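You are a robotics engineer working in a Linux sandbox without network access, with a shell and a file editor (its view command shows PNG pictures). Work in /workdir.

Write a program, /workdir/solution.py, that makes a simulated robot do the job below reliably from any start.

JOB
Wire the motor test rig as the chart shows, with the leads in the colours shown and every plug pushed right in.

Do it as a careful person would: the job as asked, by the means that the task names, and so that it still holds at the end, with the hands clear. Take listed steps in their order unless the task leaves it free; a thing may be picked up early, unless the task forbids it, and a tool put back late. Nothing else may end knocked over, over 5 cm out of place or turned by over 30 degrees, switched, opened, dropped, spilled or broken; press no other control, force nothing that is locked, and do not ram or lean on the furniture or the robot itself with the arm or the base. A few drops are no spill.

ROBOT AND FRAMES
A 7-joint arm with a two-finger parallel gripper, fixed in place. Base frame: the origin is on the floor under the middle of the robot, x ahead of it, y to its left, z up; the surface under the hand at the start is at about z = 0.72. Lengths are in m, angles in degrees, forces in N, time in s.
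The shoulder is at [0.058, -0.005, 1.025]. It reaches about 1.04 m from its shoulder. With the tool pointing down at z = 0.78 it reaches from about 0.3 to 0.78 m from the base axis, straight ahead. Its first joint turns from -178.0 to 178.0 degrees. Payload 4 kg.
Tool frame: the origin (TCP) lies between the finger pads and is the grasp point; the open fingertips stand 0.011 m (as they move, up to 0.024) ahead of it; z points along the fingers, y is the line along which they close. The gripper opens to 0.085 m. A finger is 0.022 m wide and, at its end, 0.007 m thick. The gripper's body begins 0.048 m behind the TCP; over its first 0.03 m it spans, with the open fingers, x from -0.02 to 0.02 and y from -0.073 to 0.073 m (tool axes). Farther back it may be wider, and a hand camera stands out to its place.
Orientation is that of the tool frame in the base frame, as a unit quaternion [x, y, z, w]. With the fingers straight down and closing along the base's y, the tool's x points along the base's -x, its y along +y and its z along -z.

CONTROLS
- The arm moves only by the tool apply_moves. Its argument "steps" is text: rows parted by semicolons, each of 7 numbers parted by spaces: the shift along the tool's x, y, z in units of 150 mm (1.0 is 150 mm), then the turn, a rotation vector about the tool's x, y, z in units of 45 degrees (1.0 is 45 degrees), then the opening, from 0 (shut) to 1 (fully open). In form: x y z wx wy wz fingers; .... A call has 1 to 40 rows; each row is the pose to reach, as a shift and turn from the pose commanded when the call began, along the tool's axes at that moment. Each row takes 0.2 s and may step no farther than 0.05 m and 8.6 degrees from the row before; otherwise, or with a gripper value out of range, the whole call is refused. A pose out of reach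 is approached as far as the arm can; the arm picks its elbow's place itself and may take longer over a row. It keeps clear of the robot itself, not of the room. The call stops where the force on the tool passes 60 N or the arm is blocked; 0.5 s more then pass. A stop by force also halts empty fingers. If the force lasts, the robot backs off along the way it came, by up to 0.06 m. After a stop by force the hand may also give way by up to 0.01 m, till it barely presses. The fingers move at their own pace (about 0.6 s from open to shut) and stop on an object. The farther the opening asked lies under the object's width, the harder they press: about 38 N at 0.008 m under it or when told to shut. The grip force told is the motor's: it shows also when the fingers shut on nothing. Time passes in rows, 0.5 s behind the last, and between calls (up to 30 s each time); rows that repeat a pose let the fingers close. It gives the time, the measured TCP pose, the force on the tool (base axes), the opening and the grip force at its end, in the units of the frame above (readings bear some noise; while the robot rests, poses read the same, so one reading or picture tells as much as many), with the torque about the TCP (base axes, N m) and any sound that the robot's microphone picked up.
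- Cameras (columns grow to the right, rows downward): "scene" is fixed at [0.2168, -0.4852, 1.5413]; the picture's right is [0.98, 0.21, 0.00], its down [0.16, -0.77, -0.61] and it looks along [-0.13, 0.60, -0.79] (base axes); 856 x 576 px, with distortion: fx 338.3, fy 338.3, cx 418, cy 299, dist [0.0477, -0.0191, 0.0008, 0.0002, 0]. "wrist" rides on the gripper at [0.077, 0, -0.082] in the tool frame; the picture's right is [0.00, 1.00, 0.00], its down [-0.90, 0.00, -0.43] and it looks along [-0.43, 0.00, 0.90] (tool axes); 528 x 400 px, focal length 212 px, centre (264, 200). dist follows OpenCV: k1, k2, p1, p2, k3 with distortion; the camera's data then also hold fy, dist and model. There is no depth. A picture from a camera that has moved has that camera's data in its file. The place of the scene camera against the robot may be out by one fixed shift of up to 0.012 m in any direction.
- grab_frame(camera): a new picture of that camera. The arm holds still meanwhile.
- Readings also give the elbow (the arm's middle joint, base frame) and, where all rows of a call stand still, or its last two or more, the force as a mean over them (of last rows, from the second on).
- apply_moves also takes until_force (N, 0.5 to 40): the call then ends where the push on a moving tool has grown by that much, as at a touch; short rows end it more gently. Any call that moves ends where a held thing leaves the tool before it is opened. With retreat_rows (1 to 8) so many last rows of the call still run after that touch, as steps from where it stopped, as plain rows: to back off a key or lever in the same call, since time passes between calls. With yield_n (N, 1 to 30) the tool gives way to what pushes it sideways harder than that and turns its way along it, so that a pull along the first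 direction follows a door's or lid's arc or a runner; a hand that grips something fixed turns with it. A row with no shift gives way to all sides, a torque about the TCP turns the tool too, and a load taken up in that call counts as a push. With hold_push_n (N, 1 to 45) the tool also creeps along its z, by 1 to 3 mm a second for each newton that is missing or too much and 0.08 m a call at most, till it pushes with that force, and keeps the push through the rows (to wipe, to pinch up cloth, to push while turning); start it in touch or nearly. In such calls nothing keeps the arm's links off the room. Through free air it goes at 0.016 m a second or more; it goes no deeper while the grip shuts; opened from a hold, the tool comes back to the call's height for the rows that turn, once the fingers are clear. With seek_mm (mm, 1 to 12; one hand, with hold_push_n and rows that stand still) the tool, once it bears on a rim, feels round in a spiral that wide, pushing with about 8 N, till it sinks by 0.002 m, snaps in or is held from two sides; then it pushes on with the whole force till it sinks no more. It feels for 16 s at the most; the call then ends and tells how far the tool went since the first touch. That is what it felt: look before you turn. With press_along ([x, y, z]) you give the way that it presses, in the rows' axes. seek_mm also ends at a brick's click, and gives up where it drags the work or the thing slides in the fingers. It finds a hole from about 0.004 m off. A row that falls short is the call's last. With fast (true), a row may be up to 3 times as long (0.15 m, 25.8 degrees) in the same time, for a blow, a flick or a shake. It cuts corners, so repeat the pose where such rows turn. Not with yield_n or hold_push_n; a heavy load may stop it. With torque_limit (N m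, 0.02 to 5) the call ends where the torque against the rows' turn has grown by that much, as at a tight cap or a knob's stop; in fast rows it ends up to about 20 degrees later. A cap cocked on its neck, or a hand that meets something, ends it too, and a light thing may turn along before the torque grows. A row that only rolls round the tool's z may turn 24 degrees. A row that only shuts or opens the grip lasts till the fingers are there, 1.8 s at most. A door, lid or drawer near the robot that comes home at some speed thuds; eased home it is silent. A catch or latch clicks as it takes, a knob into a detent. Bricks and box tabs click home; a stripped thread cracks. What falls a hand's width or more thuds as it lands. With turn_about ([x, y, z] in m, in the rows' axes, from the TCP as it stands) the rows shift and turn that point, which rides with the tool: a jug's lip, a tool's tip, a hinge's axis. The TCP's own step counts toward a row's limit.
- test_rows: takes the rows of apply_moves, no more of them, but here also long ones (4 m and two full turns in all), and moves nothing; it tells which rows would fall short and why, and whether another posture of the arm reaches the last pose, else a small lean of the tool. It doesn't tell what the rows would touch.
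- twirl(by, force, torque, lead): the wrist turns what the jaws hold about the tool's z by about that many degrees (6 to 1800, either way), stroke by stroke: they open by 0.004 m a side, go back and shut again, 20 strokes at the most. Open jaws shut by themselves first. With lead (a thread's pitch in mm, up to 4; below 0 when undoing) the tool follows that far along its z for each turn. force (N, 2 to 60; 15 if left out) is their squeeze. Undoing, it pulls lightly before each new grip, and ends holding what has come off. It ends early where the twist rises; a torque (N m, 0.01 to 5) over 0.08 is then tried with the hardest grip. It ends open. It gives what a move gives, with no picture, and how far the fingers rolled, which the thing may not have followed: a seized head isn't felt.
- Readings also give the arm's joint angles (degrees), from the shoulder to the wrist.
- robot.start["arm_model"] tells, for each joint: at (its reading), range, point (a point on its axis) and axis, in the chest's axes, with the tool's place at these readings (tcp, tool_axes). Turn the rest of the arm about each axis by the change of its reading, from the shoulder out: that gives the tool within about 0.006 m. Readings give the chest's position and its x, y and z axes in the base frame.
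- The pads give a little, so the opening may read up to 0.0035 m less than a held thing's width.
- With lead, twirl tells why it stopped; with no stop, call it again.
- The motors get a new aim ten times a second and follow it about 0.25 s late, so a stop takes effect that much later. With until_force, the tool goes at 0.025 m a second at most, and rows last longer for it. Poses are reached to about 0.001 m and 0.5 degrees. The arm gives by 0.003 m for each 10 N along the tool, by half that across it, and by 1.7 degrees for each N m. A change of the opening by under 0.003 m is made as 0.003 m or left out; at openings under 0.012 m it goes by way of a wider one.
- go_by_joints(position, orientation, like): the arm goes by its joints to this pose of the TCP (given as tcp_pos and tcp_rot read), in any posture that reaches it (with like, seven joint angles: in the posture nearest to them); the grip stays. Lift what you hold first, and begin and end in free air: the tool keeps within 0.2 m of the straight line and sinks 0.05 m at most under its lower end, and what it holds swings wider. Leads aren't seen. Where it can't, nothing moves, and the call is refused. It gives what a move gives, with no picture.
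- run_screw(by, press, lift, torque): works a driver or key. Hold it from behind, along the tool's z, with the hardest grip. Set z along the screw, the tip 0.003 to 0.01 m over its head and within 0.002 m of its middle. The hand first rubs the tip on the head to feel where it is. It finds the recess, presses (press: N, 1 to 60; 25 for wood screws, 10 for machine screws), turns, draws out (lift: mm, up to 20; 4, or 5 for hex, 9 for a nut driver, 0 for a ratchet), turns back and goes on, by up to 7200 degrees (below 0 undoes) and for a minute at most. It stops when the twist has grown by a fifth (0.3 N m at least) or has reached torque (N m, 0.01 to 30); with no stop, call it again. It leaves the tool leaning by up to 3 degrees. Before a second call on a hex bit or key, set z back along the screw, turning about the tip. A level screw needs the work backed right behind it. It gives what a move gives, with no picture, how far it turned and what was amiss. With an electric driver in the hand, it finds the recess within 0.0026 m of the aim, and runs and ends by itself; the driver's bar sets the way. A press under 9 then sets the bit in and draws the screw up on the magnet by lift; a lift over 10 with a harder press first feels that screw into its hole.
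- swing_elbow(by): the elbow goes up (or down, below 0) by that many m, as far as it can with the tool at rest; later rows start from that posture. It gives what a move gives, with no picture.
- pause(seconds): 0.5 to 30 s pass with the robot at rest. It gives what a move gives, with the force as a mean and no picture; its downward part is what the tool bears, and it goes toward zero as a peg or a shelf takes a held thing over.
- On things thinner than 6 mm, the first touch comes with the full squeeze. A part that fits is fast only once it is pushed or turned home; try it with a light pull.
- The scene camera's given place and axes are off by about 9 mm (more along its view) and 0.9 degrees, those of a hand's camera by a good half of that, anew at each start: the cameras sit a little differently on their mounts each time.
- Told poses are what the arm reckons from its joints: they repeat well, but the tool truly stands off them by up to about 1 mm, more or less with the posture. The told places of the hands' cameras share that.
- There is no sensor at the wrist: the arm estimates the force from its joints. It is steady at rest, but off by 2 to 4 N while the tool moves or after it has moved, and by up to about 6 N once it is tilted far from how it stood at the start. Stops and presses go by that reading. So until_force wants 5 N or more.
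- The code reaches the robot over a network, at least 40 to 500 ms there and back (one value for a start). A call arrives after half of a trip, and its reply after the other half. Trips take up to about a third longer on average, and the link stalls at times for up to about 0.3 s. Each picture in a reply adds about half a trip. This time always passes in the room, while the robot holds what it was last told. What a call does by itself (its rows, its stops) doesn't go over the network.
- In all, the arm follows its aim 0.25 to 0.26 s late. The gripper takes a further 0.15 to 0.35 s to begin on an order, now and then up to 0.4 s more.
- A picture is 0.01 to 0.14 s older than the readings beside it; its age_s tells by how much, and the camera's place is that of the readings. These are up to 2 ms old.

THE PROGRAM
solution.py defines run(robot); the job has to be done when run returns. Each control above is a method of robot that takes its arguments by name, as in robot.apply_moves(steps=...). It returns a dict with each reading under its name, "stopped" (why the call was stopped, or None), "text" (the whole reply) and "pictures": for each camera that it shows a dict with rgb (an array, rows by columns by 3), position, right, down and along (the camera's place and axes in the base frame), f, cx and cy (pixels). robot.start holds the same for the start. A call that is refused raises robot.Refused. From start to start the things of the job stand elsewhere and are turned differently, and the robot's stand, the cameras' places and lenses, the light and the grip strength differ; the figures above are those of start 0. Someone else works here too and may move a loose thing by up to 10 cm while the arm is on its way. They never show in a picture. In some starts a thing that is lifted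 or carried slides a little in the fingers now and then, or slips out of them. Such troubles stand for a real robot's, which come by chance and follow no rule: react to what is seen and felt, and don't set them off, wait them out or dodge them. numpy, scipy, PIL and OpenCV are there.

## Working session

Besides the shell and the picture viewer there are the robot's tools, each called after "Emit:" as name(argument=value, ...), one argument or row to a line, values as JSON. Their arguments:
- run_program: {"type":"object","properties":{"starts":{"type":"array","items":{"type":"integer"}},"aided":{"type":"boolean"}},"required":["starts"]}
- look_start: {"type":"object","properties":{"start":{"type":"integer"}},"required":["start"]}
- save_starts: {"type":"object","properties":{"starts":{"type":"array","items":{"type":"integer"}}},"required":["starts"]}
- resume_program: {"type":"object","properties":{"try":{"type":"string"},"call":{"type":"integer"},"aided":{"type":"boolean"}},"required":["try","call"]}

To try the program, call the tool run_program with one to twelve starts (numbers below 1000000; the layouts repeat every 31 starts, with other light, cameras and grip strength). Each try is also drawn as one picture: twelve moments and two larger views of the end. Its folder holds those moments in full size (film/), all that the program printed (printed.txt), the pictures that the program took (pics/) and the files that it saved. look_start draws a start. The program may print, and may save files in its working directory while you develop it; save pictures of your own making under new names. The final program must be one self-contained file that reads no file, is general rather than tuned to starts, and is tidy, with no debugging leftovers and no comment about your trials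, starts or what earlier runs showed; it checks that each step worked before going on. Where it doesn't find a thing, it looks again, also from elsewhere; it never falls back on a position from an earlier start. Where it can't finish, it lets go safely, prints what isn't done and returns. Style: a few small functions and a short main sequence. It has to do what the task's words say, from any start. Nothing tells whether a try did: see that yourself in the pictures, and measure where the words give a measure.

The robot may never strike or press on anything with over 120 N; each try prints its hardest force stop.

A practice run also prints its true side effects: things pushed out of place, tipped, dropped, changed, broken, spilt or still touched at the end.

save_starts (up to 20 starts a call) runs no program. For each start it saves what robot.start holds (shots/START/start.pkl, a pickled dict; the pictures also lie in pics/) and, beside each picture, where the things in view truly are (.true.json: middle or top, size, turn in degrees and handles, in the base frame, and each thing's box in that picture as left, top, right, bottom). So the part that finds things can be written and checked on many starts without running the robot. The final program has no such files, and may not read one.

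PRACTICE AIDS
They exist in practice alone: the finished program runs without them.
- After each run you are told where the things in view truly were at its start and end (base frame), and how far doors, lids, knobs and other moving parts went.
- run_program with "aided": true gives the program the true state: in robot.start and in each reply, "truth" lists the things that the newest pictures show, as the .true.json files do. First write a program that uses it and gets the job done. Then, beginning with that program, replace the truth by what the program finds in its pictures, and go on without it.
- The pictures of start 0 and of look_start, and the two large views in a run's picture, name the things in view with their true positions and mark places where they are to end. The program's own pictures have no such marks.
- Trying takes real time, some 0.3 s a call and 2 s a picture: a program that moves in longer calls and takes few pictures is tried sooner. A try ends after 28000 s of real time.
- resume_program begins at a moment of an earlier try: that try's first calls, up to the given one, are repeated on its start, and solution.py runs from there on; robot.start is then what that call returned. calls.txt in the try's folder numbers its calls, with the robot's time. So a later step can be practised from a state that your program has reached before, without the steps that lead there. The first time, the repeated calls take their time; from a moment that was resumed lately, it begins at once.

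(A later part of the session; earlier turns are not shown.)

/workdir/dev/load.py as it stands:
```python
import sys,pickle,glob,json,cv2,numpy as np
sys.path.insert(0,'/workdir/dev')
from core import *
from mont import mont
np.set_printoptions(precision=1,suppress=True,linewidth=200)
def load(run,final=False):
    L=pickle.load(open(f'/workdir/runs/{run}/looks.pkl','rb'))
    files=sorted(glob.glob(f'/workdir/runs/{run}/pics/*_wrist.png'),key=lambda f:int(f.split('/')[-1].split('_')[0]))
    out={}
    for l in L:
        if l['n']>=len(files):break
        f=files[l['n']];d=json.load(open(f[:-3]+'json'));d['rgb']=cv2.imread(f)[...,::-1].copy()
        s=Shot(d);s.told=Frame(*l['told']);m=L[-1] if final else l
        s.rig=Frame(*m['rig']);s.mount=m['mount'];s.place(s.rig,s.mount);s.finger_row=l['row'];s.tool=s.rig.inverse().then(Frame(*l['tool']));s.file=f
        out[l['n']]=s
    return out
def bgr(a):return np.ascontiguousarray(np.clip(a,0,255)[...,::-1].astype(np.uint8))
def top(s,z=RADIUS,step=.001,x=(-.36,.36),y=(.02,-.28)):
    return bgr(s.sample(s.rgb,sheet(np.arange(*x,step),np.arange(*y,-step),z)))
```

View /workdir/v/c.png

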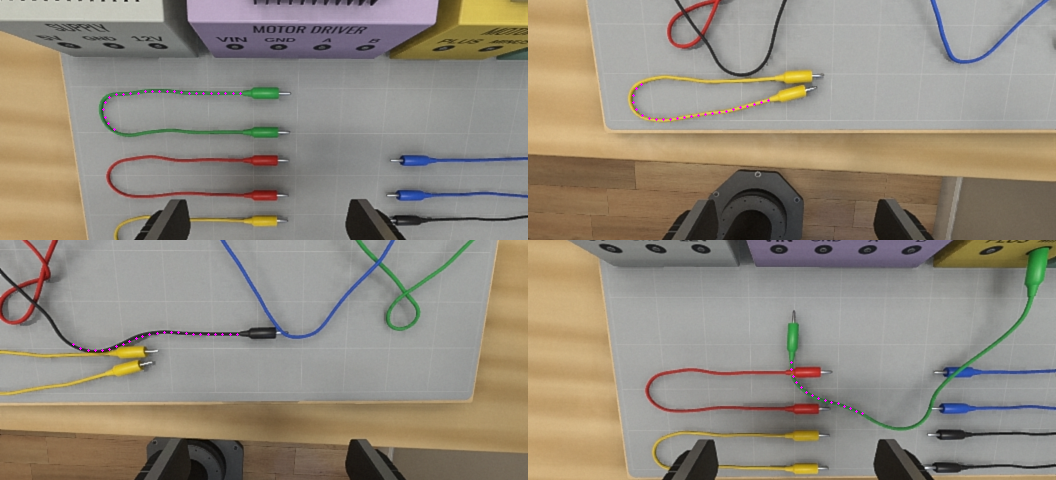

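```bash
cd /workdir && cat dev/build.sh && wc -l dev/part1.py dev/part2.py dev/debug.py && cat dev/part1.py
```

```text
cd /workdir; cat dev/part1.py dev/part2.py > dev/core.py; cat dev/core.py dev/debug.py > solution.py; python -m py_compile solution.py
  328 dev/part1.py
  509 dev/part2.py
   72 dev/debug.py
  909 total
"""Wires the motor test rig as its chart shows, guided by the hand camera.

Places are in the rig's frame: the origin is at the foot of the socket faces, x runs along them,
y into them and z up from the mat. A heading is a turn about z from +y, in degrees.
"""
import itertools
from collections import Counter, namedtuple

import cv2
import numpy as np
from scipy.optimize import least_squares, linear_sum_assignment, minimize
from scipy.spatial.transform import Rotation

UP = np.array([0.0, 0.0, 1.0])
MAT_HEIGHT = 0.739

SOCKET_NAMES = ['supply 5V', 'supply GND', 'supply 12V', 'driver VIN', 'driver GND', 'driver A',
                'driver B', 'motor PLUS', 'motor MINUS', 'ammeter COM', 'ammeter mA', 'ammeter 5A']
SOCKETS = np.array([[x, 0, 0.037] for x in (-.2667, -.2267, -.1867, -.1168, -.0767, -.0367,
                                            .0032, .0762, .1202, .1892, .2292, .2692)])
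UNITS = [((-0.295, 0, 0), (0.295, 0.07, 0.084)), ((-0.1, 0.012, 0), (-0.01, 0.07, 0.11)),
         ((0.07, 0.015, 0), (0.135, 0.07, 0.117))]
ALL_SOCKETS = set(range(len(SOCKETS)))
RADIUS, HALF_BODY, PIN = 0.0065, 0.015, 0.013
LEAD_TINTS = {'red': (1.0, -0.03), 'yellow': (0.14, -1.05), 'green': (-0.78, -0.6),
              'blue': (-0.37, 0.63), 'black': None}
GREY, PURPLE, YELLOW, TEAL = (0, 0), (0.17, 0.29), (0.14, -0.92), (-0.38, -0.17)

FULL_OPENING, PLUG_OPENING = 0.085, 0.024
FINGERTIP = np.array([0.011, 0, 0.024])
FINGER_THICKNESS = 0.007
CAMERA = np.array([0.077, 0, -0.082])
OVERVIEW = (0, -0.19, 0.26)
FROM_ABOVE = [(0, -0.03), (0, 0.03), (0, 0.09)]
STAND_OFF = np.array([0, -0.095, 0.055])
PUSHES = (13, 13, 16, 20, 24)
ARM_STIFFNESS = 2100
ROUNDS = 26

Grasp = namedtuple('Grasp', 'cost spot grip opening')


class Trouble(Exception):
    """A step did not work."""


# ---------------------------------------------------------------- geometry

class Frame:
    def __init__(self, origin, axes):
        self.origin, self.axes = np.array(origin, float), np.array(axes, float)

    def out(self, points):
        return self.origin + np.asarray(points) @ self.axes.T

    def into(self, points):
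        return (np.asarray(points) - self.origin) @ self.axes

    def then(self, inner):
        return Frame(self.out(inner.origin), self.axes @ inner.axes)

    def inverse(self):
        return Frame(-self.origin @ self.axes, self.axes.T)

    def shifted(self, by):
        return Frame(self.origin + by, self.axes)


def turn(axis, degrees):
    return Rotation.from_euler(axis, degrees, degrees=True).as_matrix()


def upright(x, y, z, heading):
    return Frame([x, y, z], turn('z', heading))


def pitched(x, y, z, heading, pitch):
    return Frame([x, y, z], turn('z', heading) @ turn('x', pitch))


def tool_pose(point, heading, lean):
    """Fingers down, tipped by lean toward the heading, with the camera on that side."""
    return Frame(point, turn('z', heading) @ turn('x', lean) @ [[0, 1, 0], [1, 0, 0], [0, 0, -1]])


def bearing(vector):
    return np.degrees(np.arctan2(-vector[0], vector[1]))


def wrap(degrees):
    return (degrees + 180) % 360 - 180


def grid(xs, ys, zs):
    return np.array(list(itertools.product(xs, ys, zs)), float)


def sheet(xs, ys, z):
    x, y = np.meshgrid(xs, ys)
    return np.stack([x, y, np.full_like(x, z)], -1)


# ---------------------------------------------------------------- pictures

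def tint(rgb):
    """Colour without brightness: red and blue against green."""
    log = np.log(rgb + 10)
    return log[..., [0, 2]] - log[..., [1]]


class Shot:
    """A picture of the hand camera, and where that stood."""

    def __init__(self, picture):
        self.rgb = picture['rgb'].astype(np.float32)
        axes = np.column_stack([picture[k] for k in ('right', 'down', 'along')])
        self.told = self.camera = Frame(picture['position'], Rotation.from_matrix(axes).as_matrix())
        self.f, self.centre = picture['f'], np.array([picture['cx'], picture['cy']]) - 0.5
        self.finger_row = len(self.rgb)

    def place(self, rig, mount_error):
        error = Frame(mount_error[:3], Rotation.from_rotvec(mount_error[3:]).as_matrix())
        self.camera = rig.inverse().then(self.told).then(error)
        return self

    def pixels(self, points):
        p = self.camera.into(points)
        return self.centre + self.f * p[..., :2] / np.maximum(p[..., 2:], 1e-3)

    def sample(self, image, points, outside=0.0):
        pixels = np.atleast_2d(self.pixels(points).astype(np.float32))
        values = cv2.remap(image, pixels.reshape(-1, *pixels.shape[-2:]), None, cv2.INTER_LINEAR,
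                           borderValue=(outside,) * 4)
        return values.reshape(np.shape(points)[:-1] + image.shape[2:])

    def lead_maps(self, plain_points):
        """For each lead's colour, how much each pixel has of it, against a plain grey ground."""
        plain = np.nanmedian(self.sample(self.rgb, plain_points, np.nan), 0)
        tints, light = tint(self.rgb) - tint(plain), (self.rgb / plain).max(-1)
        maps = {}
        for colour, want in LEAD_TINTS.items():
            if want is None:
                amount = (0.62 - light - 0.3 * np.linalg.norm(tints, axis=-1)) / 0.25
                amount = cv2.morphologyEx(amount, cv2.MORPH_CLOSE, np.ones((3, 3)))
            else:
                along, across = tints @ want, tints @ (want[1], -want[0])
                amount = ((along - np.abs(across)) / np.dot(want, want) - 0.25) / 0.35
            maps[colour] = np.clip(amount, 0, 1).astype(np.float32)
        return maps


MAT_POINTS = grid(np.linspace(-0.28, 0.28, 29), np.linspace(-0.22, -0.02, 11), [0])
RIG_PATCHES = [
    (GREY, grid([-.25, -.03, .03, .25], [-.02, -.095, -.17], [0])),
    (PURPLE, np.vstack([grid([-.12, .01], [.02, .055], [.084]), grid([-.1, -.055, -.01], [0], [.02])])),
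    (YELLOW, np.vstack([grid([.06, .135], [.015, .06], [.084]), grid([.075, .12], [0], [.02])])),
    (TEAL, np.vstack([grid([.173, .285], [.04], [.084]), grid([.19, .23, .27], [0], [.02])]))]

CHART_TILT = turn('x', 59.6).T
CHART_SCALE = 0.667
CHART_PATCHES = [(colour, points @ CHART_TILT) for colour, points in [
    (GREY, np.vstack([grid([-.203, .204], [.16, .22, .26, .295], [0]), grid([-.1, .026, .15], [.279], [0]),
                      grid([.026], [.225, .26], [0])])),
    (PURPLE, grid([-.091, -.038, .016], [.22, .267], [0])),
    (YELLOW, grid([.036, .066, .096], [.22, .267], [0])),
    (TEAL, grid([.114, .14, .192], [.22, .267], [0]))]]


def likeness(shot, tints, patches, poses):
    """How well the picture shows a thing's coloured patches at each pose (x, y, z, heading): 0 to 1."""
    c, s = np.cos(np.radians(poses[:, 3:])), np.sin(np.radians(poses[:, 3:]))
    seen = [shot.sample(tints, poses[:, None, :3] + np.stack([c * x - s * y, s * x + c * y, 0 * c + z], -1), 9)
            for x, y, z in (points.T for _, points in patches)]
    cast = np.clip(np.median(seen[0], 1, keepdims=True), -0.4, 0.4)
    score = 1
    for (want, _), tints_there in zip(patches, seen):
        misfit = ((tints_there - cast - want) ** 2).sum(-1) / (0.05 + 0.35 * np.hypot(*want)) ** 2
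        score = score * (0.05 + np.exp(-misfit / 2).mean(1))
    return score ** (1 / len(patches)) - 0.05


def locate(shot, patches, pose, reach, swing, step):
    """The best pose within reach (m) and swing (degrees) of the given one, coarse to fine, and its likeness."""
    tints = tint(cv2.GaussianBlur(shot.rgb, (0, 0), 1))
    for _ in range(3):
        shifts = np.arange(-reach, reach + step / 2, step)
        places = grid(shifts, shifts, [0])
        trials = [pose + np.column_stack([places, np.full(len(places), angle)])
                  for angle in np.arange(-swing, swing + 1e-3, 300 * step)]
        scores = np.concatenate([likeness(shot, tints, patches, poses) for poses in trials])
        pose = np.vstack(trials)[scores.argmax()]
        reach, swing, step = 2 * step, 600 * step, step / 3
    return pose, scores.max()


def spot_discs(shot):
    """The pixels of the dark discs on the socket faces."""
    step, edge = 0.0005, 24
    points = sheet(np.arange(-0.34, 0.34, step), np.arange(-0.015, 0.09, step), 0)[..., [0, 2, 1]]
    face = shot.sample(shot.rgb.max(-1), points, np.nan)
    r = np.hypot(*np.mgrid[-edge:edge + 1, -edge:edge + 1]) * step
    disc = np.clip((r - 0.008) / 0.001, -0.5, 0.5) + 0.2 * np.exp(-((r - 0.0028) / 0.001) ** 2)
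    match = np.pad(cv2.matchTemplate(np.nan_to_num(face), disc.astype(np.float32), cv2.TM_CCOEFF_NORMED), edge)
    whole = cv2.erode(np.isfinite(face).astype(np.uint8), np.ones((2 * edge + 5,) * 2)) > 0
    spots = []
    for i, j in np.argwhere(whole & (match > 0.75) & (match == cv2.dilate(match, np.ones((edge, edge))))):
        near = np.s_[i - 8:i + 9, j - 8:j + 9]
        weight = np.maximum(match[near] - match[i, j] + 0.04, 0)
        spots.append(np.tensordot(weight, points[near], 2) / weight.sum())
    return shot.pixels(np.reshape(spots, (-1, 3)))


def see_sockets(shot, empty, slack):
    """The pixels of those empty sockets that show, all shifted alike by at most slack."""
    spots, empty = spot_discs(shot), sorted(empty)
    if not len(spots):
        return {}
    span = np.linspace(-slack, slack, 15)
    places = SOCKETS[empty] + grid(span, span, span[::2] / 2)[:, None]
    misses = np.linalg.norm(shot.pixels(places)[:, :, None] - spots, axis=-1)
    best = misses[np.minimum(misses.min(2), 4).sum(1).argmin()]
    return {socket: spots[miss.argmin()] for socket, miss in zip(empty, best) if miss.min() < 3}


def read_wires(shot):
    """The chart's wiring as {socket: colour}, or None if the picture does not show it clearly."""
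    pose, score = locate(shot, CHART_PATCHES, np.array([0, 0.2, -0.019, 0]), 0.3, 48, 0.01)
    if score < 0.5:
        return None
    chart = upright(*pose)
    maps = shot.lead_maps(chart.out(CHART_PATCHES[0][1]))
    terminal = sheet(np.linspace(-0.004, 0.004, 9), [0.208, 0.21, 0.228, 0.234, 0.236, 0.238, 0.24, 0.242], 0)
    terminals = chart.out((terminal + SOCKETS[:, None, None] * [CHART_SCALE, 0, 0]) @ CHART_TILT)
    colours = 2 * list(LEAD_TINTS)
    amounts = np.array([shot.sample(maps[colour], terminals).mean(1).max(1) for colour in colours])
    ends, sockets = linear_sum_assignment(amounts, maximize=True)
    if amounts[ends, sockets].min() < 0.35:
        return None
    return {int(socket): colours[end] for end, socket in zip(ends, sockets)}


def plug_weights(points):
    """Weights that add up to 1 over a plug of the sought colour with its pin toward +y."""
    side, along = np.abs(points[..., 0]), points[..., 1]
    body = (side < RADIUS) & (np.abs(along) < HALF_BODY)
    tail = (along < -HALF_BODY) & (along > -0.027) & (side < 0.003)
    flanks = (side > RADIUS) & (side < 0.011) & (along > -0.022) & (along < HALF_BODY)
    front = (along > HALF_BODY) & (along < 0.023) & (side < RADIUS)
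    return sum(weight * part / part.sum() for weight, part in
               ((0.75, body), (0.25, tail), (-0.5, flanks), (-0.5, front))).astype(np.float32)


PLUG_SHEET = sheet(np.arange(-0.01125, 0.0115, 0.0005), np.arange(-0.02725, 0.0235, 0.0005), 0)
PLUG_WEIGHTS = plug_weights(PLUG_SHEET)


def see_plugs(shot, image, centre, reach):
    """The plugs of one colour that lie within reach (x, y) of the centre, the clearest first."""
    span = np.arange(-0.03, 0.0305, 0.001)
    points = sheet(*(np.arange(-r, r, 0.001) for r in reach), 0) + [*centre[:2], RADIUS]
    top = shot.sample(image, points) * (points[..., 1] < -0.002)
    headings = np.arange(-180, 180, 10)
    scores = np.array([cv2.filter2D(top, -1, plug_weights(sheet(span, span, 0) @ turn('z', heading)))
                       for heading in headings])
    best, plugs = scores.max(0), []
    while best.max() > 0.5 and len(plugs) < 2:
        i, j = np.unravel_index(best.argmax(), best.shape)
        plugs.append(upright(*points[i, j], headings[scores[:, i, j].argmax()]))
        best[(np.abs(plugs[-1].into(points))[..., :2] < [0.011, 0.03]).all(-1)] = 0
    return plugs


def plug_match(shot, image, plug):
    """How well the picture shows a plug at this pose: 1 at best."""
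    across = np.cross(plug.axes[:, 1], shot.camera.origin - plug.origin)
    points = PLUG_SHEET[..., :2] @ [across / np.linalg.norm(across), plug.axes[:, 1]]
    return (shot.sample(image, plug.origin + points) * PLUG_WEIGHTS).sum()


def fit_plug(views, rough):
    """A plug's (x, y, z, heading, pitch) from two views, or None if they do not agree on it."""
    def mismatch(values):
        return -np.mean([plug_match(shot, image, pitched(*values)) for shot, image in views])

    ray = views[0][0].camera.origin - rough.origin
    guess = np.array(min(([*(rough.origin + rise * ray / ray[2]), bearing(rough.axes[:, 1]), pitch]
                          for rise in np.arange(-0.022, 0.04, 0.002) for pitch in range(-30, 21, 10)), key=mismatch))
    for size in (2, 1):
        simplex = guess + size * np.vstack([np.zeros(5), np.diag([0.001, 0.001, 0.001, 3, 3])])
        guess = minimize(mismatch, guess, method='Nelder-Mead',
                         options={'initial_simplex': simplex, 'maxfev': 300}).x
    if min(plug_match(shot, image, pitched(*guess)) for shot, image in views) < 0.4:
        return None
    if abs(guess[2] - RADIUS) < 0.002 and abs(guess[4] - 1.5) < 5:
        guess[[2, 4]] = RADIUS, 0
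    return guess


def trace_cable(shot, image, plug):
    """Places (x, y, z, heading, pitch) along the cable behind a plug, nearest first."""
    stretch = grid([0], np.linspace(-0.015, -0.003, 7), [0])
    spot, places = plug.then(upright(0, -0.02, 0, 0)), []
    while len(places) < 24:
        ways = [spot.then(upright(0, 0, 0, bend)) for bend in sorted(range(-40, 41, 5), key=abs)]
        shown = [shot.sample(image, way.out(stretch)).mean() for way in ways]
        if max(shown) < 0.2:
            break
        spot = ways[np.argmax(shown)].then(upright(0, -0.008, 0, 0))
        places.append((*spot.origin[:2], spot.origin[2] - 0.0025, bearing(spot.axes[:, 1]), 0))
    return places


def colour_on(shot, image, plug, start, end):
    """How much of the colour shows on a stretch of a plug's body."""
    return shot.sample(image, plug.out(grid(np.linspace(-0.0045, 0.0045, 5), np.linspace(start, end, 10), [0]))).mean()


def seated(socket, gap=0.0):
    return upright(*(SOCKETS[socket] - [0, HALF_BODY + gap, 0]), 0)


def gap_at(shot, image, socket):
    """How far the plug in a socket stands out from home, by the rear end of its body."""
    gaps = np.arange(-0.004, 0.012, 0.0005)
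    inner, outer = (grid([-0.0045, 0.0045], -HALF_BODY + way * np.linspace(0, 0.005, 6), [0]) for way in (1, -1))
    edges = [shot.sample(image, plug.out(inner)).mean() - shot.sample(image, plug.out(outer)).mean()
             for plug in (seated(socket, gap) for gap in gaps)]
    return gaps[np.argmax(edges)]
```

```bash
cd /workdir && cat dev/part2.py
```

```text
# ---------------------------------------------------------------- the hand

class Hand:
    """Moves the gripper and takes pictures, in the rig's frame."""

    def __init__(self, robot):
        self.robot, self.opening = robot, FULL_OPENING
        self.rig, self.knows_rig, self.mount_error = upright(0, 0, 0, 0), False, np.zeros(6)
        self.shoulder = np.add(robot.start['chest position'], robot.start['arm_model']['point'][1])
        self.read(robot.start)

    def read(self, reply):
        self.reply = reply
        self.told = Frame(reply['tcp_pos'], Rotation.from_quat(reply['tcp_rot']).as_matrix())

    @property
    def pose(self):
        return self.rig.inverse().then(self.told)

    def heard(self, sound):
        return sound in str(self.reply.get('heard'))

    def send(self, poses, **options):
        steps = [self.pose.inverse().then(pose) for pose in poses]
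        rows = [[*step.origin / 0.15, *Rotation.from_matrix(step.axes).as_rotvec(degrees=True) / 45,
                 self.opening / FULL_OPENING] for step in steps]
        text = ';'.join(' '.join(f'{number:.5f}' for number in row) for row in rows)
        self.read(self.robot.apply_moves(steps=text, **options))

    def winding(self, pose):
        """The bearing of a pose from the shoulder, and how far the wrist is wound from that."""
        outward = bearing(pose.origin - self.rig.into(self.shoulder))
        return np.array([outward, wrap(bearing(pose.axes[:, 0]) - outward)])

    def strain(self, pose):
        """0 with the arm half stretched, 1 at its nearest or farthest."""
        return abs(np.linalg.norm(self.rig.out(pose.out([0, 0, -0.31])) - self.shoulder) - 0.495) / 0.235

    def reaches(self, pose):
        return self.strain(pose) < 1 and abs(self.winding(pose)[1]) < 150

    def path(self, goal, stride):
        """Poses on the straight way to the goal that never wind the wrist past its end."""
        start = self.pose
        swing = (self.winding(goal) - self.winding(start)).sum()
        tilt = Rotation.from_matrix(start.axes.T @ turn('z', -swing) @ goal.axes).as_rotvec(degrees=True)
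        way = goal.origin - start.origin
        count = int(max(np.linalg.norm(way) / stride, (abs(swing) + np.linalg.norm(tilt)) / 8)) + 1
        return [Frame(start.origin + t * way,
                      turn('z', t * swing) @ start.axes @ Rotation.from_rotvec(t * tilt, degrees=True).as_matrix())
                for t in np.arange(1, count + 1) / count]

    def move(self, goal, stride=0.04):
        for _ in range(3):
            self.send(self.path(goal, stride)[:20])
            if self.reply['stopped']:
                raise Trouble(f"a move was stopped: {self.reply['stopped']}")
            miss = self.pose.inverse().then(goal)
            if np.linalg.norm(miss.origin) < 0.004 and Rotation.from_matrix(miss.axes).magnitude() < 0.04:
                return
        raise Trouble('the arm does not reach a pose')

    def rise(self, height):
        if self.pose.origin[2] < height - 0.005:
            self.move(self.pose.shifted(UP * (height - self.pose.origin[2])))

    def grip(self, opening):
        self.opening = opening
        self.send([self.pose])

    def holds_plug(self):
        return self.opening == 0 and 0.0095 < self.reply['width'] < 0.0145

    def unwind(self, pose):
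        """Goes to the pose with the elbow on top and the wrist unwound."""
        goal = self.rig.then(pose)
        x, y, _ = goal.origin - self.shoulder
        try:
            self.read(self.robot.go_by_joints(
                position=goal.origin.tolist(), orientation=Rotation.from_matrix(goal.axes).as_quat().tolist(),
                like=[float(np.degrees(np.arctan2(y, x))), 0, 0, 90, 0, 60, 0]))
        except self.robot.Refused:
            self.move(pose)

    def look(self, pose=None):
        if pose:
            self.move(pose)
        self.read(self.robot.pause(seconds=0.5))
        shot = Shot(self.robot.grab_frame(camera='wrist')['pictures']['wrist'])
        shot.place(self.rig, self.mount_error)
        shot.finger_row = int(shot.pixels(self.pose.out(FINGERTIP))[1])
        return shot


# ---------------------------------------------------------------- finding things

def survey(hand):
    """Finds the rig roughly, looking round from high up."""
    hand.rig, hand.knows_rig = upright(0, 0, 0, 0), False
    hand.rise(1.15)
    for heading in (-65, -110, -20, -155):
        pose = upright(0, 0, 0, heading).then(tool_pose([0, 0.42, 1.17], 0, 25))
        hand.unwind(pose)
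        shot = hand.look()
        found, score = locate(shot, RIG_PATCHES, np.array([*shot.camera.origin[:2], MAT_HEIGHT, 0]), 0.5, 180, 0.02)
        if score > 0.35:
            return found
    raise Trouble('the rig is not in sight')


def fit_rig(shots, empty, rig, mount_error):
    """The rig's pose and the error of the camera's mount that best explain the sockets in the pictures."""
    values = np.array([*rig, *mount_error])
    for slack in (0.02, 0.002):
        views = [(shot, see_sockets(shot.place(upright(*values[:4]), values[4:]), empty, slack)) for shot in shots]
        views = [(shot, seen) for shot, seen in views if seen]
        if len(views) < 3:
            raise Trouble('too few sockets are in sight')

        def misfit(v):
            errors = [shot.place(upright(*v[:4]), v[4:]).pixels(SOCKETS[list(seen)]) - list(seen.values())
                      for shot, seen in views]
            return np.concatenate([np.vstack(errors).ravel(), (v[4:] - mount_error) * np.repeat([60, 30], 3),
                                   [(v[2] - MAT_HEIGHT) * 300]])

        fit = least_squares(misfit, values, loss='soft_l1', f_scale=0.5, x_scale=[1, 1, 1, 200] + [1] * 6)
        values = fit.x
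    if np.median(np.abs(fit.fun)) > 0.6:
        raise Trouble('the sockets are not where the rig should have them')
    return values[:4], values[4:]


def find_rig(hand, filled):
    """Sets the hand's frame to the rig and calibrates the camera on its sockets."""
    rough = survey(hand)
    hand.rig = upright(*rough)
    shots = [hand.look(tool_pose(OVERVIEW, 0, 15))]
    for x, heading in ((-0.2, 0), (-0.12, -55), (0, 0), (0.1, 55), (0.2, 0)):
        shots.append(hand.look(tool_pose([x, -0.125, 0.11], heading, 15)))
    rig, hand.mount_error = fit_rig(shots, ALL_SOCKETS - filled, rough, hand.mount_error)
    hand.rig, hand.knows_rig = upright(*rig), True


def follow_rig(hand, shot, filled):
    """Corrects the rig's place by the empty sockets in one picture, since pushes may shift it."""
    seen = see_sockets(shot, ALL_SOCKETS - filled, 0.008)

    def misfit(v):
        errors = shot.pixels(upright(v[0], v[1], 0, v[2]).out(SOCKETS[list(seen)])) - list(seen.values())
        return np.append(errors, v * [100, 100, 1])

    if seen:
        x, y, heading = least_squares(misfit, np.zeros(3), loss='soft_l1', f_scale=0.5, x_scale=[1, 1, 200]).x
        hand.rig = hand.rig.then(upright(x, y, 0, heading))


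def read_chart(hand):
    for x, z, heading in ((0, 0.38, 0), (-0.1, 0.42, 10), (0.1, 0.42, -10)):
        wiring = read_wires(hand.look(tool_pose([x, -0.08, z], heading, 45)))
        if wiring:
            return wiring
    raise Trouble('the chart cannot be read')


def withdraw(hand):
    """Takes the open hand up over the mat."""
    hand.rise(0.11)
    hand.opening = FULL_OPENING
    pose = tool_pose(OVERVIEW, 0, 15)
    hand.move(pose)
    if np.abs(np.array(hand.reply['joint angles'])[[2, 4]]).max() > 45:
        hand.unwind(pose)


def overview(hand, filled):
    """A picture of the whole mat. Finds the rig again if it has moved."""
    withdraw(hand)
    shot, empty = hand.look(), ALL_SOCKETS - filled
    moved, _ = locate(shot, RIG_PATCHES, np.zeros(4), 0.12, 18, 0.01)
    if len(see_sockets(shot, empty, 0.008)) < len(empty) / 2 or np.hypot(*moved[:2]) > 0.03:
        find_rig(hand, filled)
        withdraw(hand)
        shot = hand.look()
    return shot


def filled_sockets(shot, wiring, filled):
    """The sockets that have their plug; where the picture leaves doubt, those that had it before."""
    maps = shot.lead_maps(MAT_POINTS)
    return {socket for socket, colour in wiring.items()
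            if colour_on(shot, maps[colour], seated(socket), -0.013, 0) > (0.15 if socket in filled else 0.5)}


def view_over(hand, point, offsets):
    """A picture of a point from high over it, off by the first (x, y) that is in easy reach and not behind the units."""
    poses = []
    for (x, y), tilt, height in itertools.product(offsets, (12, 4), (0.25, 0.3)):
        pose = tool_pose([0, 0, 0], 0, tilt - 125 * y)
        if y <= 0 or point[1] + 0.45 * y < -0.008:
            poses.append(pose.shifted([point[0] + x, point[1] + y, height] - pose.out(CAMERA)))
    return hand.look(min(poses, key=lambda pose: max(hand.strain(pose), 0.9)))


def loose_lead_maps(shot, filled):
    """The lead maps without the fingers and the plugs that stand in sockets."""
    keep = np.ones(shot.rgb.shape[:2], np.float32)
    keep[shot.finger_row - 4:] = 0
    for socket in filled:
        corners = shot.pixels(SOCKETS[socket] + grid([-0.009, 0.009], [-0.04, 0], [-0.008, 0.008]))
        cv2.fillConvexPoly(keep, cv2.convexHull(corners.round().astype(np.int32)), 0)
    return {colour: image * keep for colour, image in shot.lead_maps(MAT_POINTS).items()}


def find_plugs(hand, shot, colours, filled):
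    """The loose plugs of these colours in the overview or, failing that, in views from elsewhere."""
    for place in (None, (-0.17, -0.08), (0.17, -0.08), (-0.17, -0.2), (0.17, -0.2)):
        if place:
            shot = view_over(hand, place, FROM_ABOVE)
        maps = loose_lead_maps(shot, filled)
        plugs = {colour: see_plugs(shot, maps[colour], (0, -0.14), (0.4, 0.14)) for colour in colours}
        if any(plugs.values()):
            return {colour: found for colour, found in plugs.items() if found}
    raise Trouble('no loose plug is in sight')


def look_closely(hand, plug, colour, filled):
    """Measures a plug from above and from its side, following it if it has been moved."""
    for _ in range(3):
        was = plug.origin
        shot = view_over(hand, was, FROM_ABOVE)
        maps = loose_lead_maps(shot, filled)
        plugs = see_plugs(shot, maps[colour], was, (0.13, 0.13))
        if not plugs:
            break
        plug = min(plugs, key=lambda p: np.linalg.norm(p.origin - was))
        if np.linalg.norm(plug.origin - was) > 0.025:
            continue
        across = np.copysign(1, plug.into([0, -0.3, 0])[0]) * plug.axes[:2, 0]
        offset = (shot.camera.origin - plug.origin)[:2]
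        beside = view_over(hand, plug.origin, [offset + way * across for way in (0.12, -0.12, 0.08, -0.08)])
        found = fit_plug([(shot, maps[colour]), (beside, loose_lead_maps(beside, filled)[colour])], plug)
        if found is not None:
            return shot, maps, found
    raise Trouble(f'the {colour} plug is no longer where it was')


# ---------------------------------------------------------------- taking plugs

def hand_outline(opening):
    """Points on the gripper and its camera, in the tool's frame."""
    points = [grid([0.054, 0.1], [-0.025, 0, 0.025], [-0.072, -0.093])]
    for back in np.arange(-0.024, 0.13, 0.008):
        wide = np.interp(back, [-0.024, 0.008, 0.027, 0.068, 0.09],
                         [*(opening / 2 + np.array([0.007, 0.008, 0.032])), 0.062 + 0.12 * opening, 0.045])
        deep = np.interp(back, [0.008, 0.03, 0.07, 0.08], [0.011, 0.02, 0.02, 0.04])
        points.append(grid([-deep, 0, deep], np.linspace(-wide, wide, 9), [-back]))
    return np.vstack(points)


def clearance(points, filled):
    """The least distance of the points from the units and the plugs that stand in them."""
    boxes = UNITS + [((x - RADIUS, -0.05, 0), (x + RADIUS, 0, z + RADIUS)) for x, _, z in SOCKETS[list(filled)]]
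    return min(np.linalg.norm(points - np.clip(points, low, high), axis=1).min() for low, high in boxes)


def grip_for(lean, bite):
    """The tool in the frame of a held plug: the fingertips behind its front and, at their lowest, bite under its axis."""
    c, s = np.cos(np.radians(lean)), np.sin(np.radians(lean))
    half_width, _, length = FINGERTIP
    return tool_pose([0, HALF_BODY - 0.007 - length * s - half_width * c, length * c + half_width * s - bite], 0, lean)


def grasps(place, rolls):
    """Ways to close the fingers on a plug or cable: awkwardness, its frame once they have turned it, and the grip."""
    x, y, z, heading, pitch = place
    floor = z - RADIUS if z < 0 else 0
    corners = FINGERTIP * [1, 0, 1] + grid([0, -2 * FINGERTIP[0]], np.array([-1, 1]) * (RADIUS + FINGER_THICKNESS), [0])
    for back, skew, roll, lean in itertools.product((0, 180), range(-60, 61, 10), rolls, range(5, 36, 5)):
        spot = pitched(x, y, z, heading + back + skew, pitch * np.cos(np.radians(back + skew)))
        spot = spot.then(Frame([0, 0, 0], turn('y', roll)))
        bite = min(spot.then(grip_for(lean, 0)).out(corners)[:, 2].min() - floor - 0.0005, 0.009)
        if bite > max(0.0014, 0.008 * np.sin(np.radians(lean))) and (abs(skew) <= 20 or (not roll and lean <= 20)):
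            c, s = np.cos(np.radians(skew)), abs(np.sin(np.radians(skew)))
            width = max(0.032 * s / c - 0.003, 2 * (HALF_BODY * s + RADIUS * c))
            awkwardness = abs(skew) * (10 + lean) / 300 + abs(roll) / 10 + abs(lean - 17) / 10
            for play in (0.011, 0.006):
                yield Grasp(awkwardness + 100 * (0.011 - play), spot, grip_for(lean, bite), width + play)


def free_grasps(hand, shot, maps, place, rolls, filled):
    """The grasps that have room and are in reach, costed also by what lies under the fingers."""
    leads = np.max(list(maps.values()), 0)
    for grasp in grasps(place, rolls):
        pose = grasp.spot.then(grasp.grip)
        room = clearance(pose.out(hand_outline(grasp.opening)), filled)
        if room > 0.003 and hand.reaches(pose) and hand.reaches(pose.shifted(0.11 * UP)):
            sides = grasp.opening / 2 + np.linspace(-0.001, 0.008, 6)
            under_fingers = grasp.spot.out(grid([*sides, *-sides], np.linspace(-0.014, 0.008, 12), [-0.003]))
            yield grasp._replace(cost=grasp.cost + 8 * shot.sample(leads, under_fingers).mean()
                                 + 200 * max(0.01 - room, 0))


def serves(hand, grasp, plug, socket):
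    """Whether a plug that is held so can be put into the socket."""
    home = seated(socket).then(grasp.grip)
    return (grasp.spot.axes[:, 1] @ plug.axes[:, 1] > 0
            and all(hand.reaches(home.shifted(by)) for by in ([0, 0.02, 0], STAND_OFF)))


def close_on(hand, grasp, filled):
    """Comes down, brushing aside what a finger lands on, and grips. Gives the tool in the gripped thing's frame."""
    pose, hand.opening = grasp.spot.then(grasp.grip), grasp.opening
    hand.move(pose.shifted(0.11 * UP))
    wider = [opening for opening in np.minimum(grasp.opening + np.array([0.03, 0.015]), FULL_OPENING)
             if clearance(pose.out(hand_outline(opening)), filled) > 0.001]
    for tries_left in (2, 1, 0):
        hand.move(pose.shifted(0.018 * UP))
        hand.send(hand.path(pose, 0.005), until_force=12)
        if hand.pose.origin[2] - pose.origin[2] < 0.003 or not (wider and tries_left):
            break
        hand.opening = wider[0]
        hand.send([hand.pose.shifted(-0.003 * UP)] * 4)
        hand.move(pose.shifted(0.025 * UP))
        hand.grip(grasp.opening)
    hand.grip(0)
    if hand.reply['width'] < 0.001:
        raise Trouble('the fingers closed on nothing')
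    return Frame([0, *grasp.spot.into(hand.pose.origin)[1:]], grasp.grip.axes)


def lay_down(hand, plug, heading, whole_mat, filled):
    """Carries a plug that the hand holds anyhow to a clear part of the mat nearby."""
    spots = grid(np.linspace(-0.24, 0.24, 25), np.linspace(-0.18, -0.08, 11), [RADIUS])
    around = grid(np.linspace(-0.025, 0.025, 17), np.linspace(-0.025, 0.025, 17), [0])
    leads = np.max(list(loose_lead_maps(whole_mat, filled).values()), 0)
    cost = 2 * whole_mat.sample(leads, spots[:, None] + around).mean(1) + np.linalg.norm(spots - plug.origin, axis=1)
    poses = [upright(*spot, heading).then(plug.inverse()).then(hand.pose) for spot in spots[cost.argsort()]]
    pose = next((pose for pose in poses if hand.reaches(pose) and hand.reaches(pose.shifted(0.06 * UP))
                 and clearance(pose.out(hand_outline(0.04)), filled) > 0.005), hand.pose)
    hand.rise(0.08)
    hand.move(pose.shifted(0.06 * UP))
    hand.move(pose.shifted(0.015 * UP))
    hand.send(hand.path(pose, 0.005), until_force=8)
    let_go(hand)


def let_go(hand):
    """Opens the fingers and draws them back along their length."""
    hand.grip(np.clip(hand.reply['width'] + 0.01, PLUG_OPENING, FULL_OPENING))
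    hand.send(hand.path(hand.pose.shifted(-0.05 * hand.pose.axes[:, 2]), 0.04))


# ---------------------------------------------------------------- plugging in

def rocking(hand, plug):
    """Turns to and fro about a plug's axis, on the side where the arm has room: a tight plug slides as it turns."""
    def turned(angle):
        return plug.then(Frame([0, 0, 0], turn('y', angle))).then(plug.inverse()).then(hand.pose)

    swing = min((20, -20), key=lambda angle: hand.strain(turned(angle)))
    return [turned(swing * step / 3) for step in (1, 2, 3, 2, 1, 0) * 3]


def push_home(hand, grip, socket):
    """Feels for the hole, then pushes the held plug in while turning it. True once it has snapped in."""
    tip = grip.into([0, HALF_BODY + PIN, 0])
    hand.send([hand.pose] * 5, hold_push_n=10, seek_mm=6, turn_about=tip.round(4).tolist(),
              press_along=hand.pose.axes[1].round(4).tolist())
    snapped, home = hand.heard('snap'), False
    for force in PUSHES:
        if home or not hand.holds_plug():
            break
        hand.send(rocking(hand, upright(*hand.pose.out(tip), 0)), hold_push_n=force,
                  press_along=hand.pose.axes[1].round(4).tolist())
        home, snapped = snapped, snapped or hand.heard('snap')
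        if not snapped and hand.pose.out(tip)[1] < 0.002:
            break
    push = np.dot(hand.reply['wrist_force'], hand.rig.axes[:, 1])
    hand.send([hand.pose.shifted([0, push / ARM_STIFFNESS, 0])])
    return snapped


def back_out(hand, grip):
    """Draws the held plug straight out of a socket, turning it."""
    poses = rocking(hand, upright(*hand.pose.out(grip.into([0, 0, 0])), 0))
    hand.send([pose.shifted([0, -0.03 * (k + 1) / len(poses), 0]) for k, pose in enumerate(poses)])


def plug_in(hand, grip, colour, socket, filled):
    """Carries the held plug to the socket and pushes it home. False if it does not go in."""
    home = seated(socket).then(grip)
    hand.rise(0.1)
    shot = hand.look(home.shifted(STAND_OFF))
    held = hand.pose.then(grip.inverse())
    if not hand.holds_plug() or colour_on(shot, shot.lead_maps(MAT_POINTS)[colour], held, 0.006, 0.012) < 0.3:
        return False
    follow_rig(hand, shot, filled)
    ready = home.shifted([0, -PIN - 0.006, 0])
    hand.move(ready.shifted([0, -0.005, 0.03]))
    hand.move(ready, 0.015)
    if push_home(hand, grip, socket):
        let_go(hand)
        return True
    back_out(hand, grip)
    return False


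# ---------------------------------------------------------------- the job

def next_step(hand, shot, wiring, filled, misses):
    """The plug to take next, its colour and its socket. Leads are done one by one, from the units outward."""
    open_sockets = {colour: sorted(k for k in wiring if wiring[k] == colour and k not in filled)
                    for colour in LEAD_TINTS}
    found = find_plugs(hand, shot, [colour for colour in open_sockets if open_sockets[colour]], filled)
    colour = min(found, key=lambda c: (misses[c] // 3, len(open_sockets[c]), -max(p.origin[1] for p in found[c])))
    sockets = open_sockets[colour]
    plugs = sorted(found[colour][:len(sockets)], key=lambda p: -abs(p.origin[1] + 0.12))
    plug = plugs.pop(misses[colour] // 2 % len(plugs))
    is_right_end = any(plug.into(other.origin)[0] < 0 for other in plugs)
    return plug, colour, sockets[is_right_end]


def pull_clear(hand, whole_mat, shot, maps, plug, colour, filled):
    """Draws a plug that the fingers cannot get at into the open, by its cable."""
    choices = [grasp._replace(cost=grasp.cost + 0.3 * k)
               for k, place in enumerate(trace_cable(shot, maps[colour], plug)[1::2])
               for grasp in free_grasps(hand, shot, maps, place, [0], filled)]
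    if not choices:
        raise Trouble(f'the {colour} lead lies where the fingers cannot get at it')
    close_on(hand, min(choices, key=lambda grasp: grasp.cost), filled)
    lay_down(hand, plug, bearing(plug.axes[:, 1]), whole_mat, filled)


def connect(hand, whole_mat, plug, colour, socket, filled, by_cable):
    """Puts a loose plug into a socket (True), or else lays it down handier."""
    shot, maps, place = look_closely(hand, plug, colour, filled)
    plug = pitched(*place)
    choices = list(free_grasps(hand, shot, maps, place, range(-25, 26, 5), filled))
    if by_cable or not choices:
        pull_clear(hand, whole_mat, shot, maps, upright(*place[:2], min(place[2], RADIUS), place[3]), colour, filled)
        return False
    grasp = min(choices, key=lambda grasp: grasp.cost + 10 * (not serves(hand, grasp, plug, socket)))
    grip = close_on(hand, grasp, filled)
    if hand.holds_plug() and serves(hand, grasp, plug, socket):
        if plug_in(hand, grip, colour, socket, filled):
            return True
        lay_down(hand, hand.pose.then(grip.inverse()), 0, whole_mat, filled)
    else:
        lay_down(hand, plug, np.clip(wrap(place[3]), -70, 70), whole_mat, filled)
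    return False


def standing_out(hand, wiring):
    """Looks at every plug from close by. Gives how far those stand out that are not right in."""
    views = [hand.look(tool_pose([x, -0.1, 0.13], 0, 18)) for x in (-0.2, -0.08, 0.06, 0.22)]
    gaps = {}
    for socket, colour in wiring.items():
        shot = min(views, key=lambda view: abs(view.camera.origin[0] - SOCKETS[socket, 0]))
        gaps[socket] = gap_at(shot, shot.lead_maps(MAT_POINTS)[colour], socket)
    return {socket: gap for socket, gap in gaps.items() if gap > 0.002}


def press_again(hand, socket, gap, filled):
    grasp = Grasp(0, seated(socket, gap), grip_for(20, 0.006), PLUG_OPENING)
    push_home(hand, close_on(hand, grasp, filled), socket)
    let_go(hand)


def recover(hand):
    """Lets go after a mishap, setting down first what the hand still carries."""
    if hand.opening == 0 and hand.reply['width'] > 0.001 and hand.pose.origin[1] < -0.04:
        hand.send(hand.path(hand.pose.shifted(UP * (0.025 - hand.pose.origin[2])), 0.01), until_force=8)
    if hand.opening < FULL_OPENING:
        let_go(hand)


def run(robot):
    hand, wiring, filled, misses = Hand(robot), None, set(), Counter()
    not_done = 'all leads'
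    for _ in range(ROUNDS):
        try:
            if not hand.knows_rig:
                find_rig(hand, filled)
            wiring = wiring or read_chart(hand)
            whole_mat = overview(hand, filled)
            filled = filled_sockets(whole_mat, wiring, filled)
            not_done = ', '.join(SOCKET_NAMES[socket] for socket in wiring if socket not in filled)
            if not_done:
                plug, colour, socket = next_step(hand, whole_mat, wiring, filled, misses)
                misses[colour] += 1
                if connect(hand, whole_mat, plug, colour, socket, filled, by_cable=misses[colour] % 4 == 0):
                    filled.add(socket)
                    misses[colour] = 0
                continue
            gaps = standing_out(hand, wiring)
            not_done = ', '.join(SOCKET_NAMES[socket] for socket in gaps)
            if all(misses[socket] >= 2 for socket in gaps):
                break
            for socket, gap in gaps.items():
                misses[socket] += 1
                press_again(hand, socket, gap, filled)
        except (Trouble, robot.Refused) as trouble:
            print(trouble)
            recover(hand)
    hand.send(hand.path(hand.pose.shifted(0.1 * UP), 0.04))
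    if not_done:
        print('Not done:', not_done)
```

```bash
cd /workdir && cat dev/debug.py dev/brief.py dev/show.py; ls; ls dev
```

```text
# DEBUG
import time as _time, pickle as _pickle
np.set_printoptions(precision=1, suppress=True, linewidth=200)
_log = open('log.txt', 'w'); _n = [0, 0]
def note(*a):
    _print(*a, file=_log, flush=True)
_print = print
def print(*a):
    note('SAID', *a); _print(*a)
class _Spy:
    def __init__(s, robot): s._r = robot; s.start = robot.start; s.Refused = robot.Refused
    def __getattr__(s, name):
        f = getattr(s._r, name)
        def call(**k):
            try: r = f(**k)
            except s._r.Refused as e:
                note('  REFUSED', name, e); raise
            _n[0] += 1
            if name == 'grab_frame':
                _n[1] += 1; note('  #%d pic %d' % (_n[0], _n[1]), r.get('heard') or ''); return r
            h = _H[0]; p = h.rig.inverse().then(Frame(r['tcp_pos'], Rotation.from_quat(r['tcp_rot']).as_matrix()))
            note('  #%d %s t%.1f' % (_n[0], name[:5], r['time']), p.origin * 1000, 'h%.1f l%.1f r%.0f' % (bearing(p.axes[:, 0]), np.degrees(np.arcsin(p.axes[2, 0])), np.degrees(np.arcsin(p.axes[2, 1]))),
                 'F', np.array(r['wrist_force']) @ h.rig.axes, 'w%.1f' % (r['width'] * 1000), 'q', np.round(r['joint angles']).astype(int).tolist(),
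                 {a: b for a, b in k.items() if a in ('until_force', 'hold_push_n', 'seek_mm')} or '', r.get('heard') or '', (r['stopped'] or '').replace('; the commanded pose is now the measured one', ''))
            if 'hold_push_n' in k and _G[0] is not None:
                note('pushed', 'seek' if 'seek_mm' in k else k['hold_push_n'], r.get('heard') or '', (p.out(_G[0].into([0, HALF_BODY + PIN, 0])) - SOCKETS[_G[1]]) * 1000)
            return r
        return call
_H = [None]; _G = [None, None]
_init = Hand.__init__
def _spy_init(s, robot):
    _H[0] = s; _init(s, robot)
Hand.__init__ = _spy_init
def _traced(name, show, before=None):
    if name not in globals(): return
    f = globals()[name]
    def g(*a, **k):
        if before: before(*a)
        r = f(*a, **k)
        s = show(r, *a)
        if s is not None: note(name, s)
        return r
    globals()[name] = g
_pl = lambda p: np.r_[p.origin * 1000, bearing(p.axes[:, 1])]
_deg = lambda v: np.degrees(np.arcsin(v))
_traced('next_step', lambda r, *a: '%s %d' % r[1:])
_traced('fit_rig', lambda r, *a: (r[0] * [1000, 1000, 1000, 1], r[1] * 1000))
_traced('fit_plug', lambda r, *a: 'None' if r is None else '%s %s' % ((r * [1000, 1000, 1000, 1, 1]).round().astype(int), [round(float(plug_match(s, i, pitched(*r))), 2) for s, i in a[0]]))
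_traced('close_on', lambda r, h, g, f: 'dz%.1f w%.1f' % ((r.origin - g.grip.origin)[2] * 1000, h.reply['width'] * 1000),
        lambda h, g, f: note('plan_grasp', 'h%.0f r%.0f l%.0f o%.0f $%.1f' % (bearing(g.spot.axes[:, 1]), _deg(g.spot.axes[2, 0]), _deg(g.grip.axes[2, 0]), g.opening * 1000, g.cost)))
_traced('pull_clear', lambda *a: None, lambda *a: note('PULL'))
_traced('press_again', lambda *a: None, lambda *a: note('PRESS', a[1]))
_traced('lay_down', lambda r, *a: 'h%.0f' % a[2])
_traced('colour_on', lambda r, *a: '%.2f' % r if a[3] > 0 and r < 0.7 else None)
_traced('gap_at', lambda r, *a: '%d: %.1f' % (a[2], r * 1000))
_traced('filled_sockets', lambda r, *a: note('overview', sorted(r)) or (None if r == a[2] else 'CHANGED %s' % (r ^ a[2])))
_traced('push_home', lambda r, *a: None, lambda h, g, s, *a: _G.__setitem__(slice(0, 2), [g, s]))
_R = [None]
_traced('follow_rig', lambda r, h, *a: _R[0].into(h.rig.origin)[:2] * 1000, lambda h, *a: _R.__setitem__(0, h.rig))
_shots = []
_look = Hand.look
def _spy_look(s, *a, **k):
    shot = _look(s, *a, **k)
    _shots.append(dict(n=_n[1], call=_n[0], told=(shot.told.origin, shot.told.axes), tool=(s.told.origin, s.told.axes), rig=(s.rig.origin, s.rig.axes), mount=s.mount_error, row=shot.finger_row))
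    _pickle.dump(_shots, open('looks.pkl', 'wb'))
    return shot
Hand.look = _spy_look
_run = run
def run(robot):
    _run(_Spy(robot))
import sys,glob,re
for d in sorted(glob.glob(f'/workdir/runs/{sys.argv[1]}*')):
    print('==',d.split('/')[-1]);out=''
    for l in open(d+'/log.txt'):
        l=re.sub(r'\s+',' ',l.replace('array(','').replace('np.float64','')).replace('[ ','[').strip()
        if l.startswith('#'):
            call=l.split()[0]
            if ' pic ' in l:pic=l.split()[2]
            elif 'go_by' in l:out+=' |J'
            if re.search(r'thud|pop|blocked|passed|grown|short',l):out+=' |'+re.sub(r' q \[[^]]*\]','',l)[:130]
            continue
        if l.startswith('overview'):
            print(out);out=f'p{pic}{call} n{len(re.findall(r"[0-9]+",l))}'
        elif l.startswith('next_step'):out+=l[9:]
        elif l.startswith('follow_rig') and max(abs(float(x)) for x in l[l.index('[')+1:-1].split())<1:pass
        elif l.startswith('pushed'):
            v=[float(x) for x in l[l.index('[')+1:-1].split()];w=l.split()
            out+=(' |seek[%.0f %.1f %.0f]'%tuple(v) if w[1]=='seek' else ' %s:%.1f'%(w[1],v[1]))+('*' if 'snap' in l else '')
        elif re.match(r'fit_plug \[',l):out+=' '+l[9:l.index(']')+1]+('' if min(eval(l[l.rindex('['):]))>.65 else l[l.rindex('['):])
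        elif l.startswith('fit_rig'):out+=' |'+l[8:l.index(']')+1]
        elif l.startswith('gap_at'):out+=' '+l[7:].replace(' ','')
        else:out+=' |'+l.replace('fit_plug ','').replace('plan_grasp ','').replace('close_on ','').replace('follow_rig','rig').replace('colour_on ','c').replace('gap_at ','g').replace('skew ','s').replace('roll ','r').replace('lean ','l').replace('bite ','b')[:90]
    print(out)
import sys;sys.path.insert(0,'/workdir/dev')
from load import *
import re
run=sys.argv[1];S=load(run);L=open(f'/workdir/runs/{run}/log.txt').read().split('\n')
def pics(tag):
    out=[];last=None
    for l in L:
        m=re.search(r'pic (\d+)',l)
        if m:last=int(m[1])
        if l.startswith(tag):out.append(last)
    return out
ims=[]
if sys.argv[2]=='top':
    for n in pics('overview'):
        i=top(S[n],step=.0014,y=(.03,-.28));cv2.putText(i,str(n),(2,14),0,.5,(0,0,255),1);ims.append(i)
    mont(ims,3,'/workdir/v/a.png')
elif sys.argv[2]=='held':
    for n in pics('follow_rig'):
        i=cv2.resize(bgr(S[n].rgb)[170:290,224:304],None,fx=3,fy=3,interpolation=cv2.INTER_CUBIC);cv2.putText(i,str(n),(2,14),0,.5,(0,0,255),1);ims.append(i)
    mont(ims,6,'/workdir/v/b.png')
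else:
    for n in map(int,sys.argv[2:]):
        i=bgr(S[n].rgb);cv2.putText(i,str(n),(2,14),0,.5,(0,0,255),1);ims.append(i)
    mont(ims,3,'/workdir/v/c.png')
__pycache__
dev
m.py
m2.py
m3.py
pics
runs
shots
solution.py
start0
v
brief.py
build.sh
cal.pkl
core.py
crop.py
debug.py
e1.py
e2.py
e3.py
e4.py
exp.py
g1.pkl
g1.py
lib0.py
load.py
mont.py
part1.py
part1_old.py
part2.py
part2_old.py
reach.py
show.py
t1.py
t2.py
t3.py
t4.py
t5.py
t6.py
t_loc.py
t_plan.py
t_seat.py
vis.py
x1.py
x2.py
```

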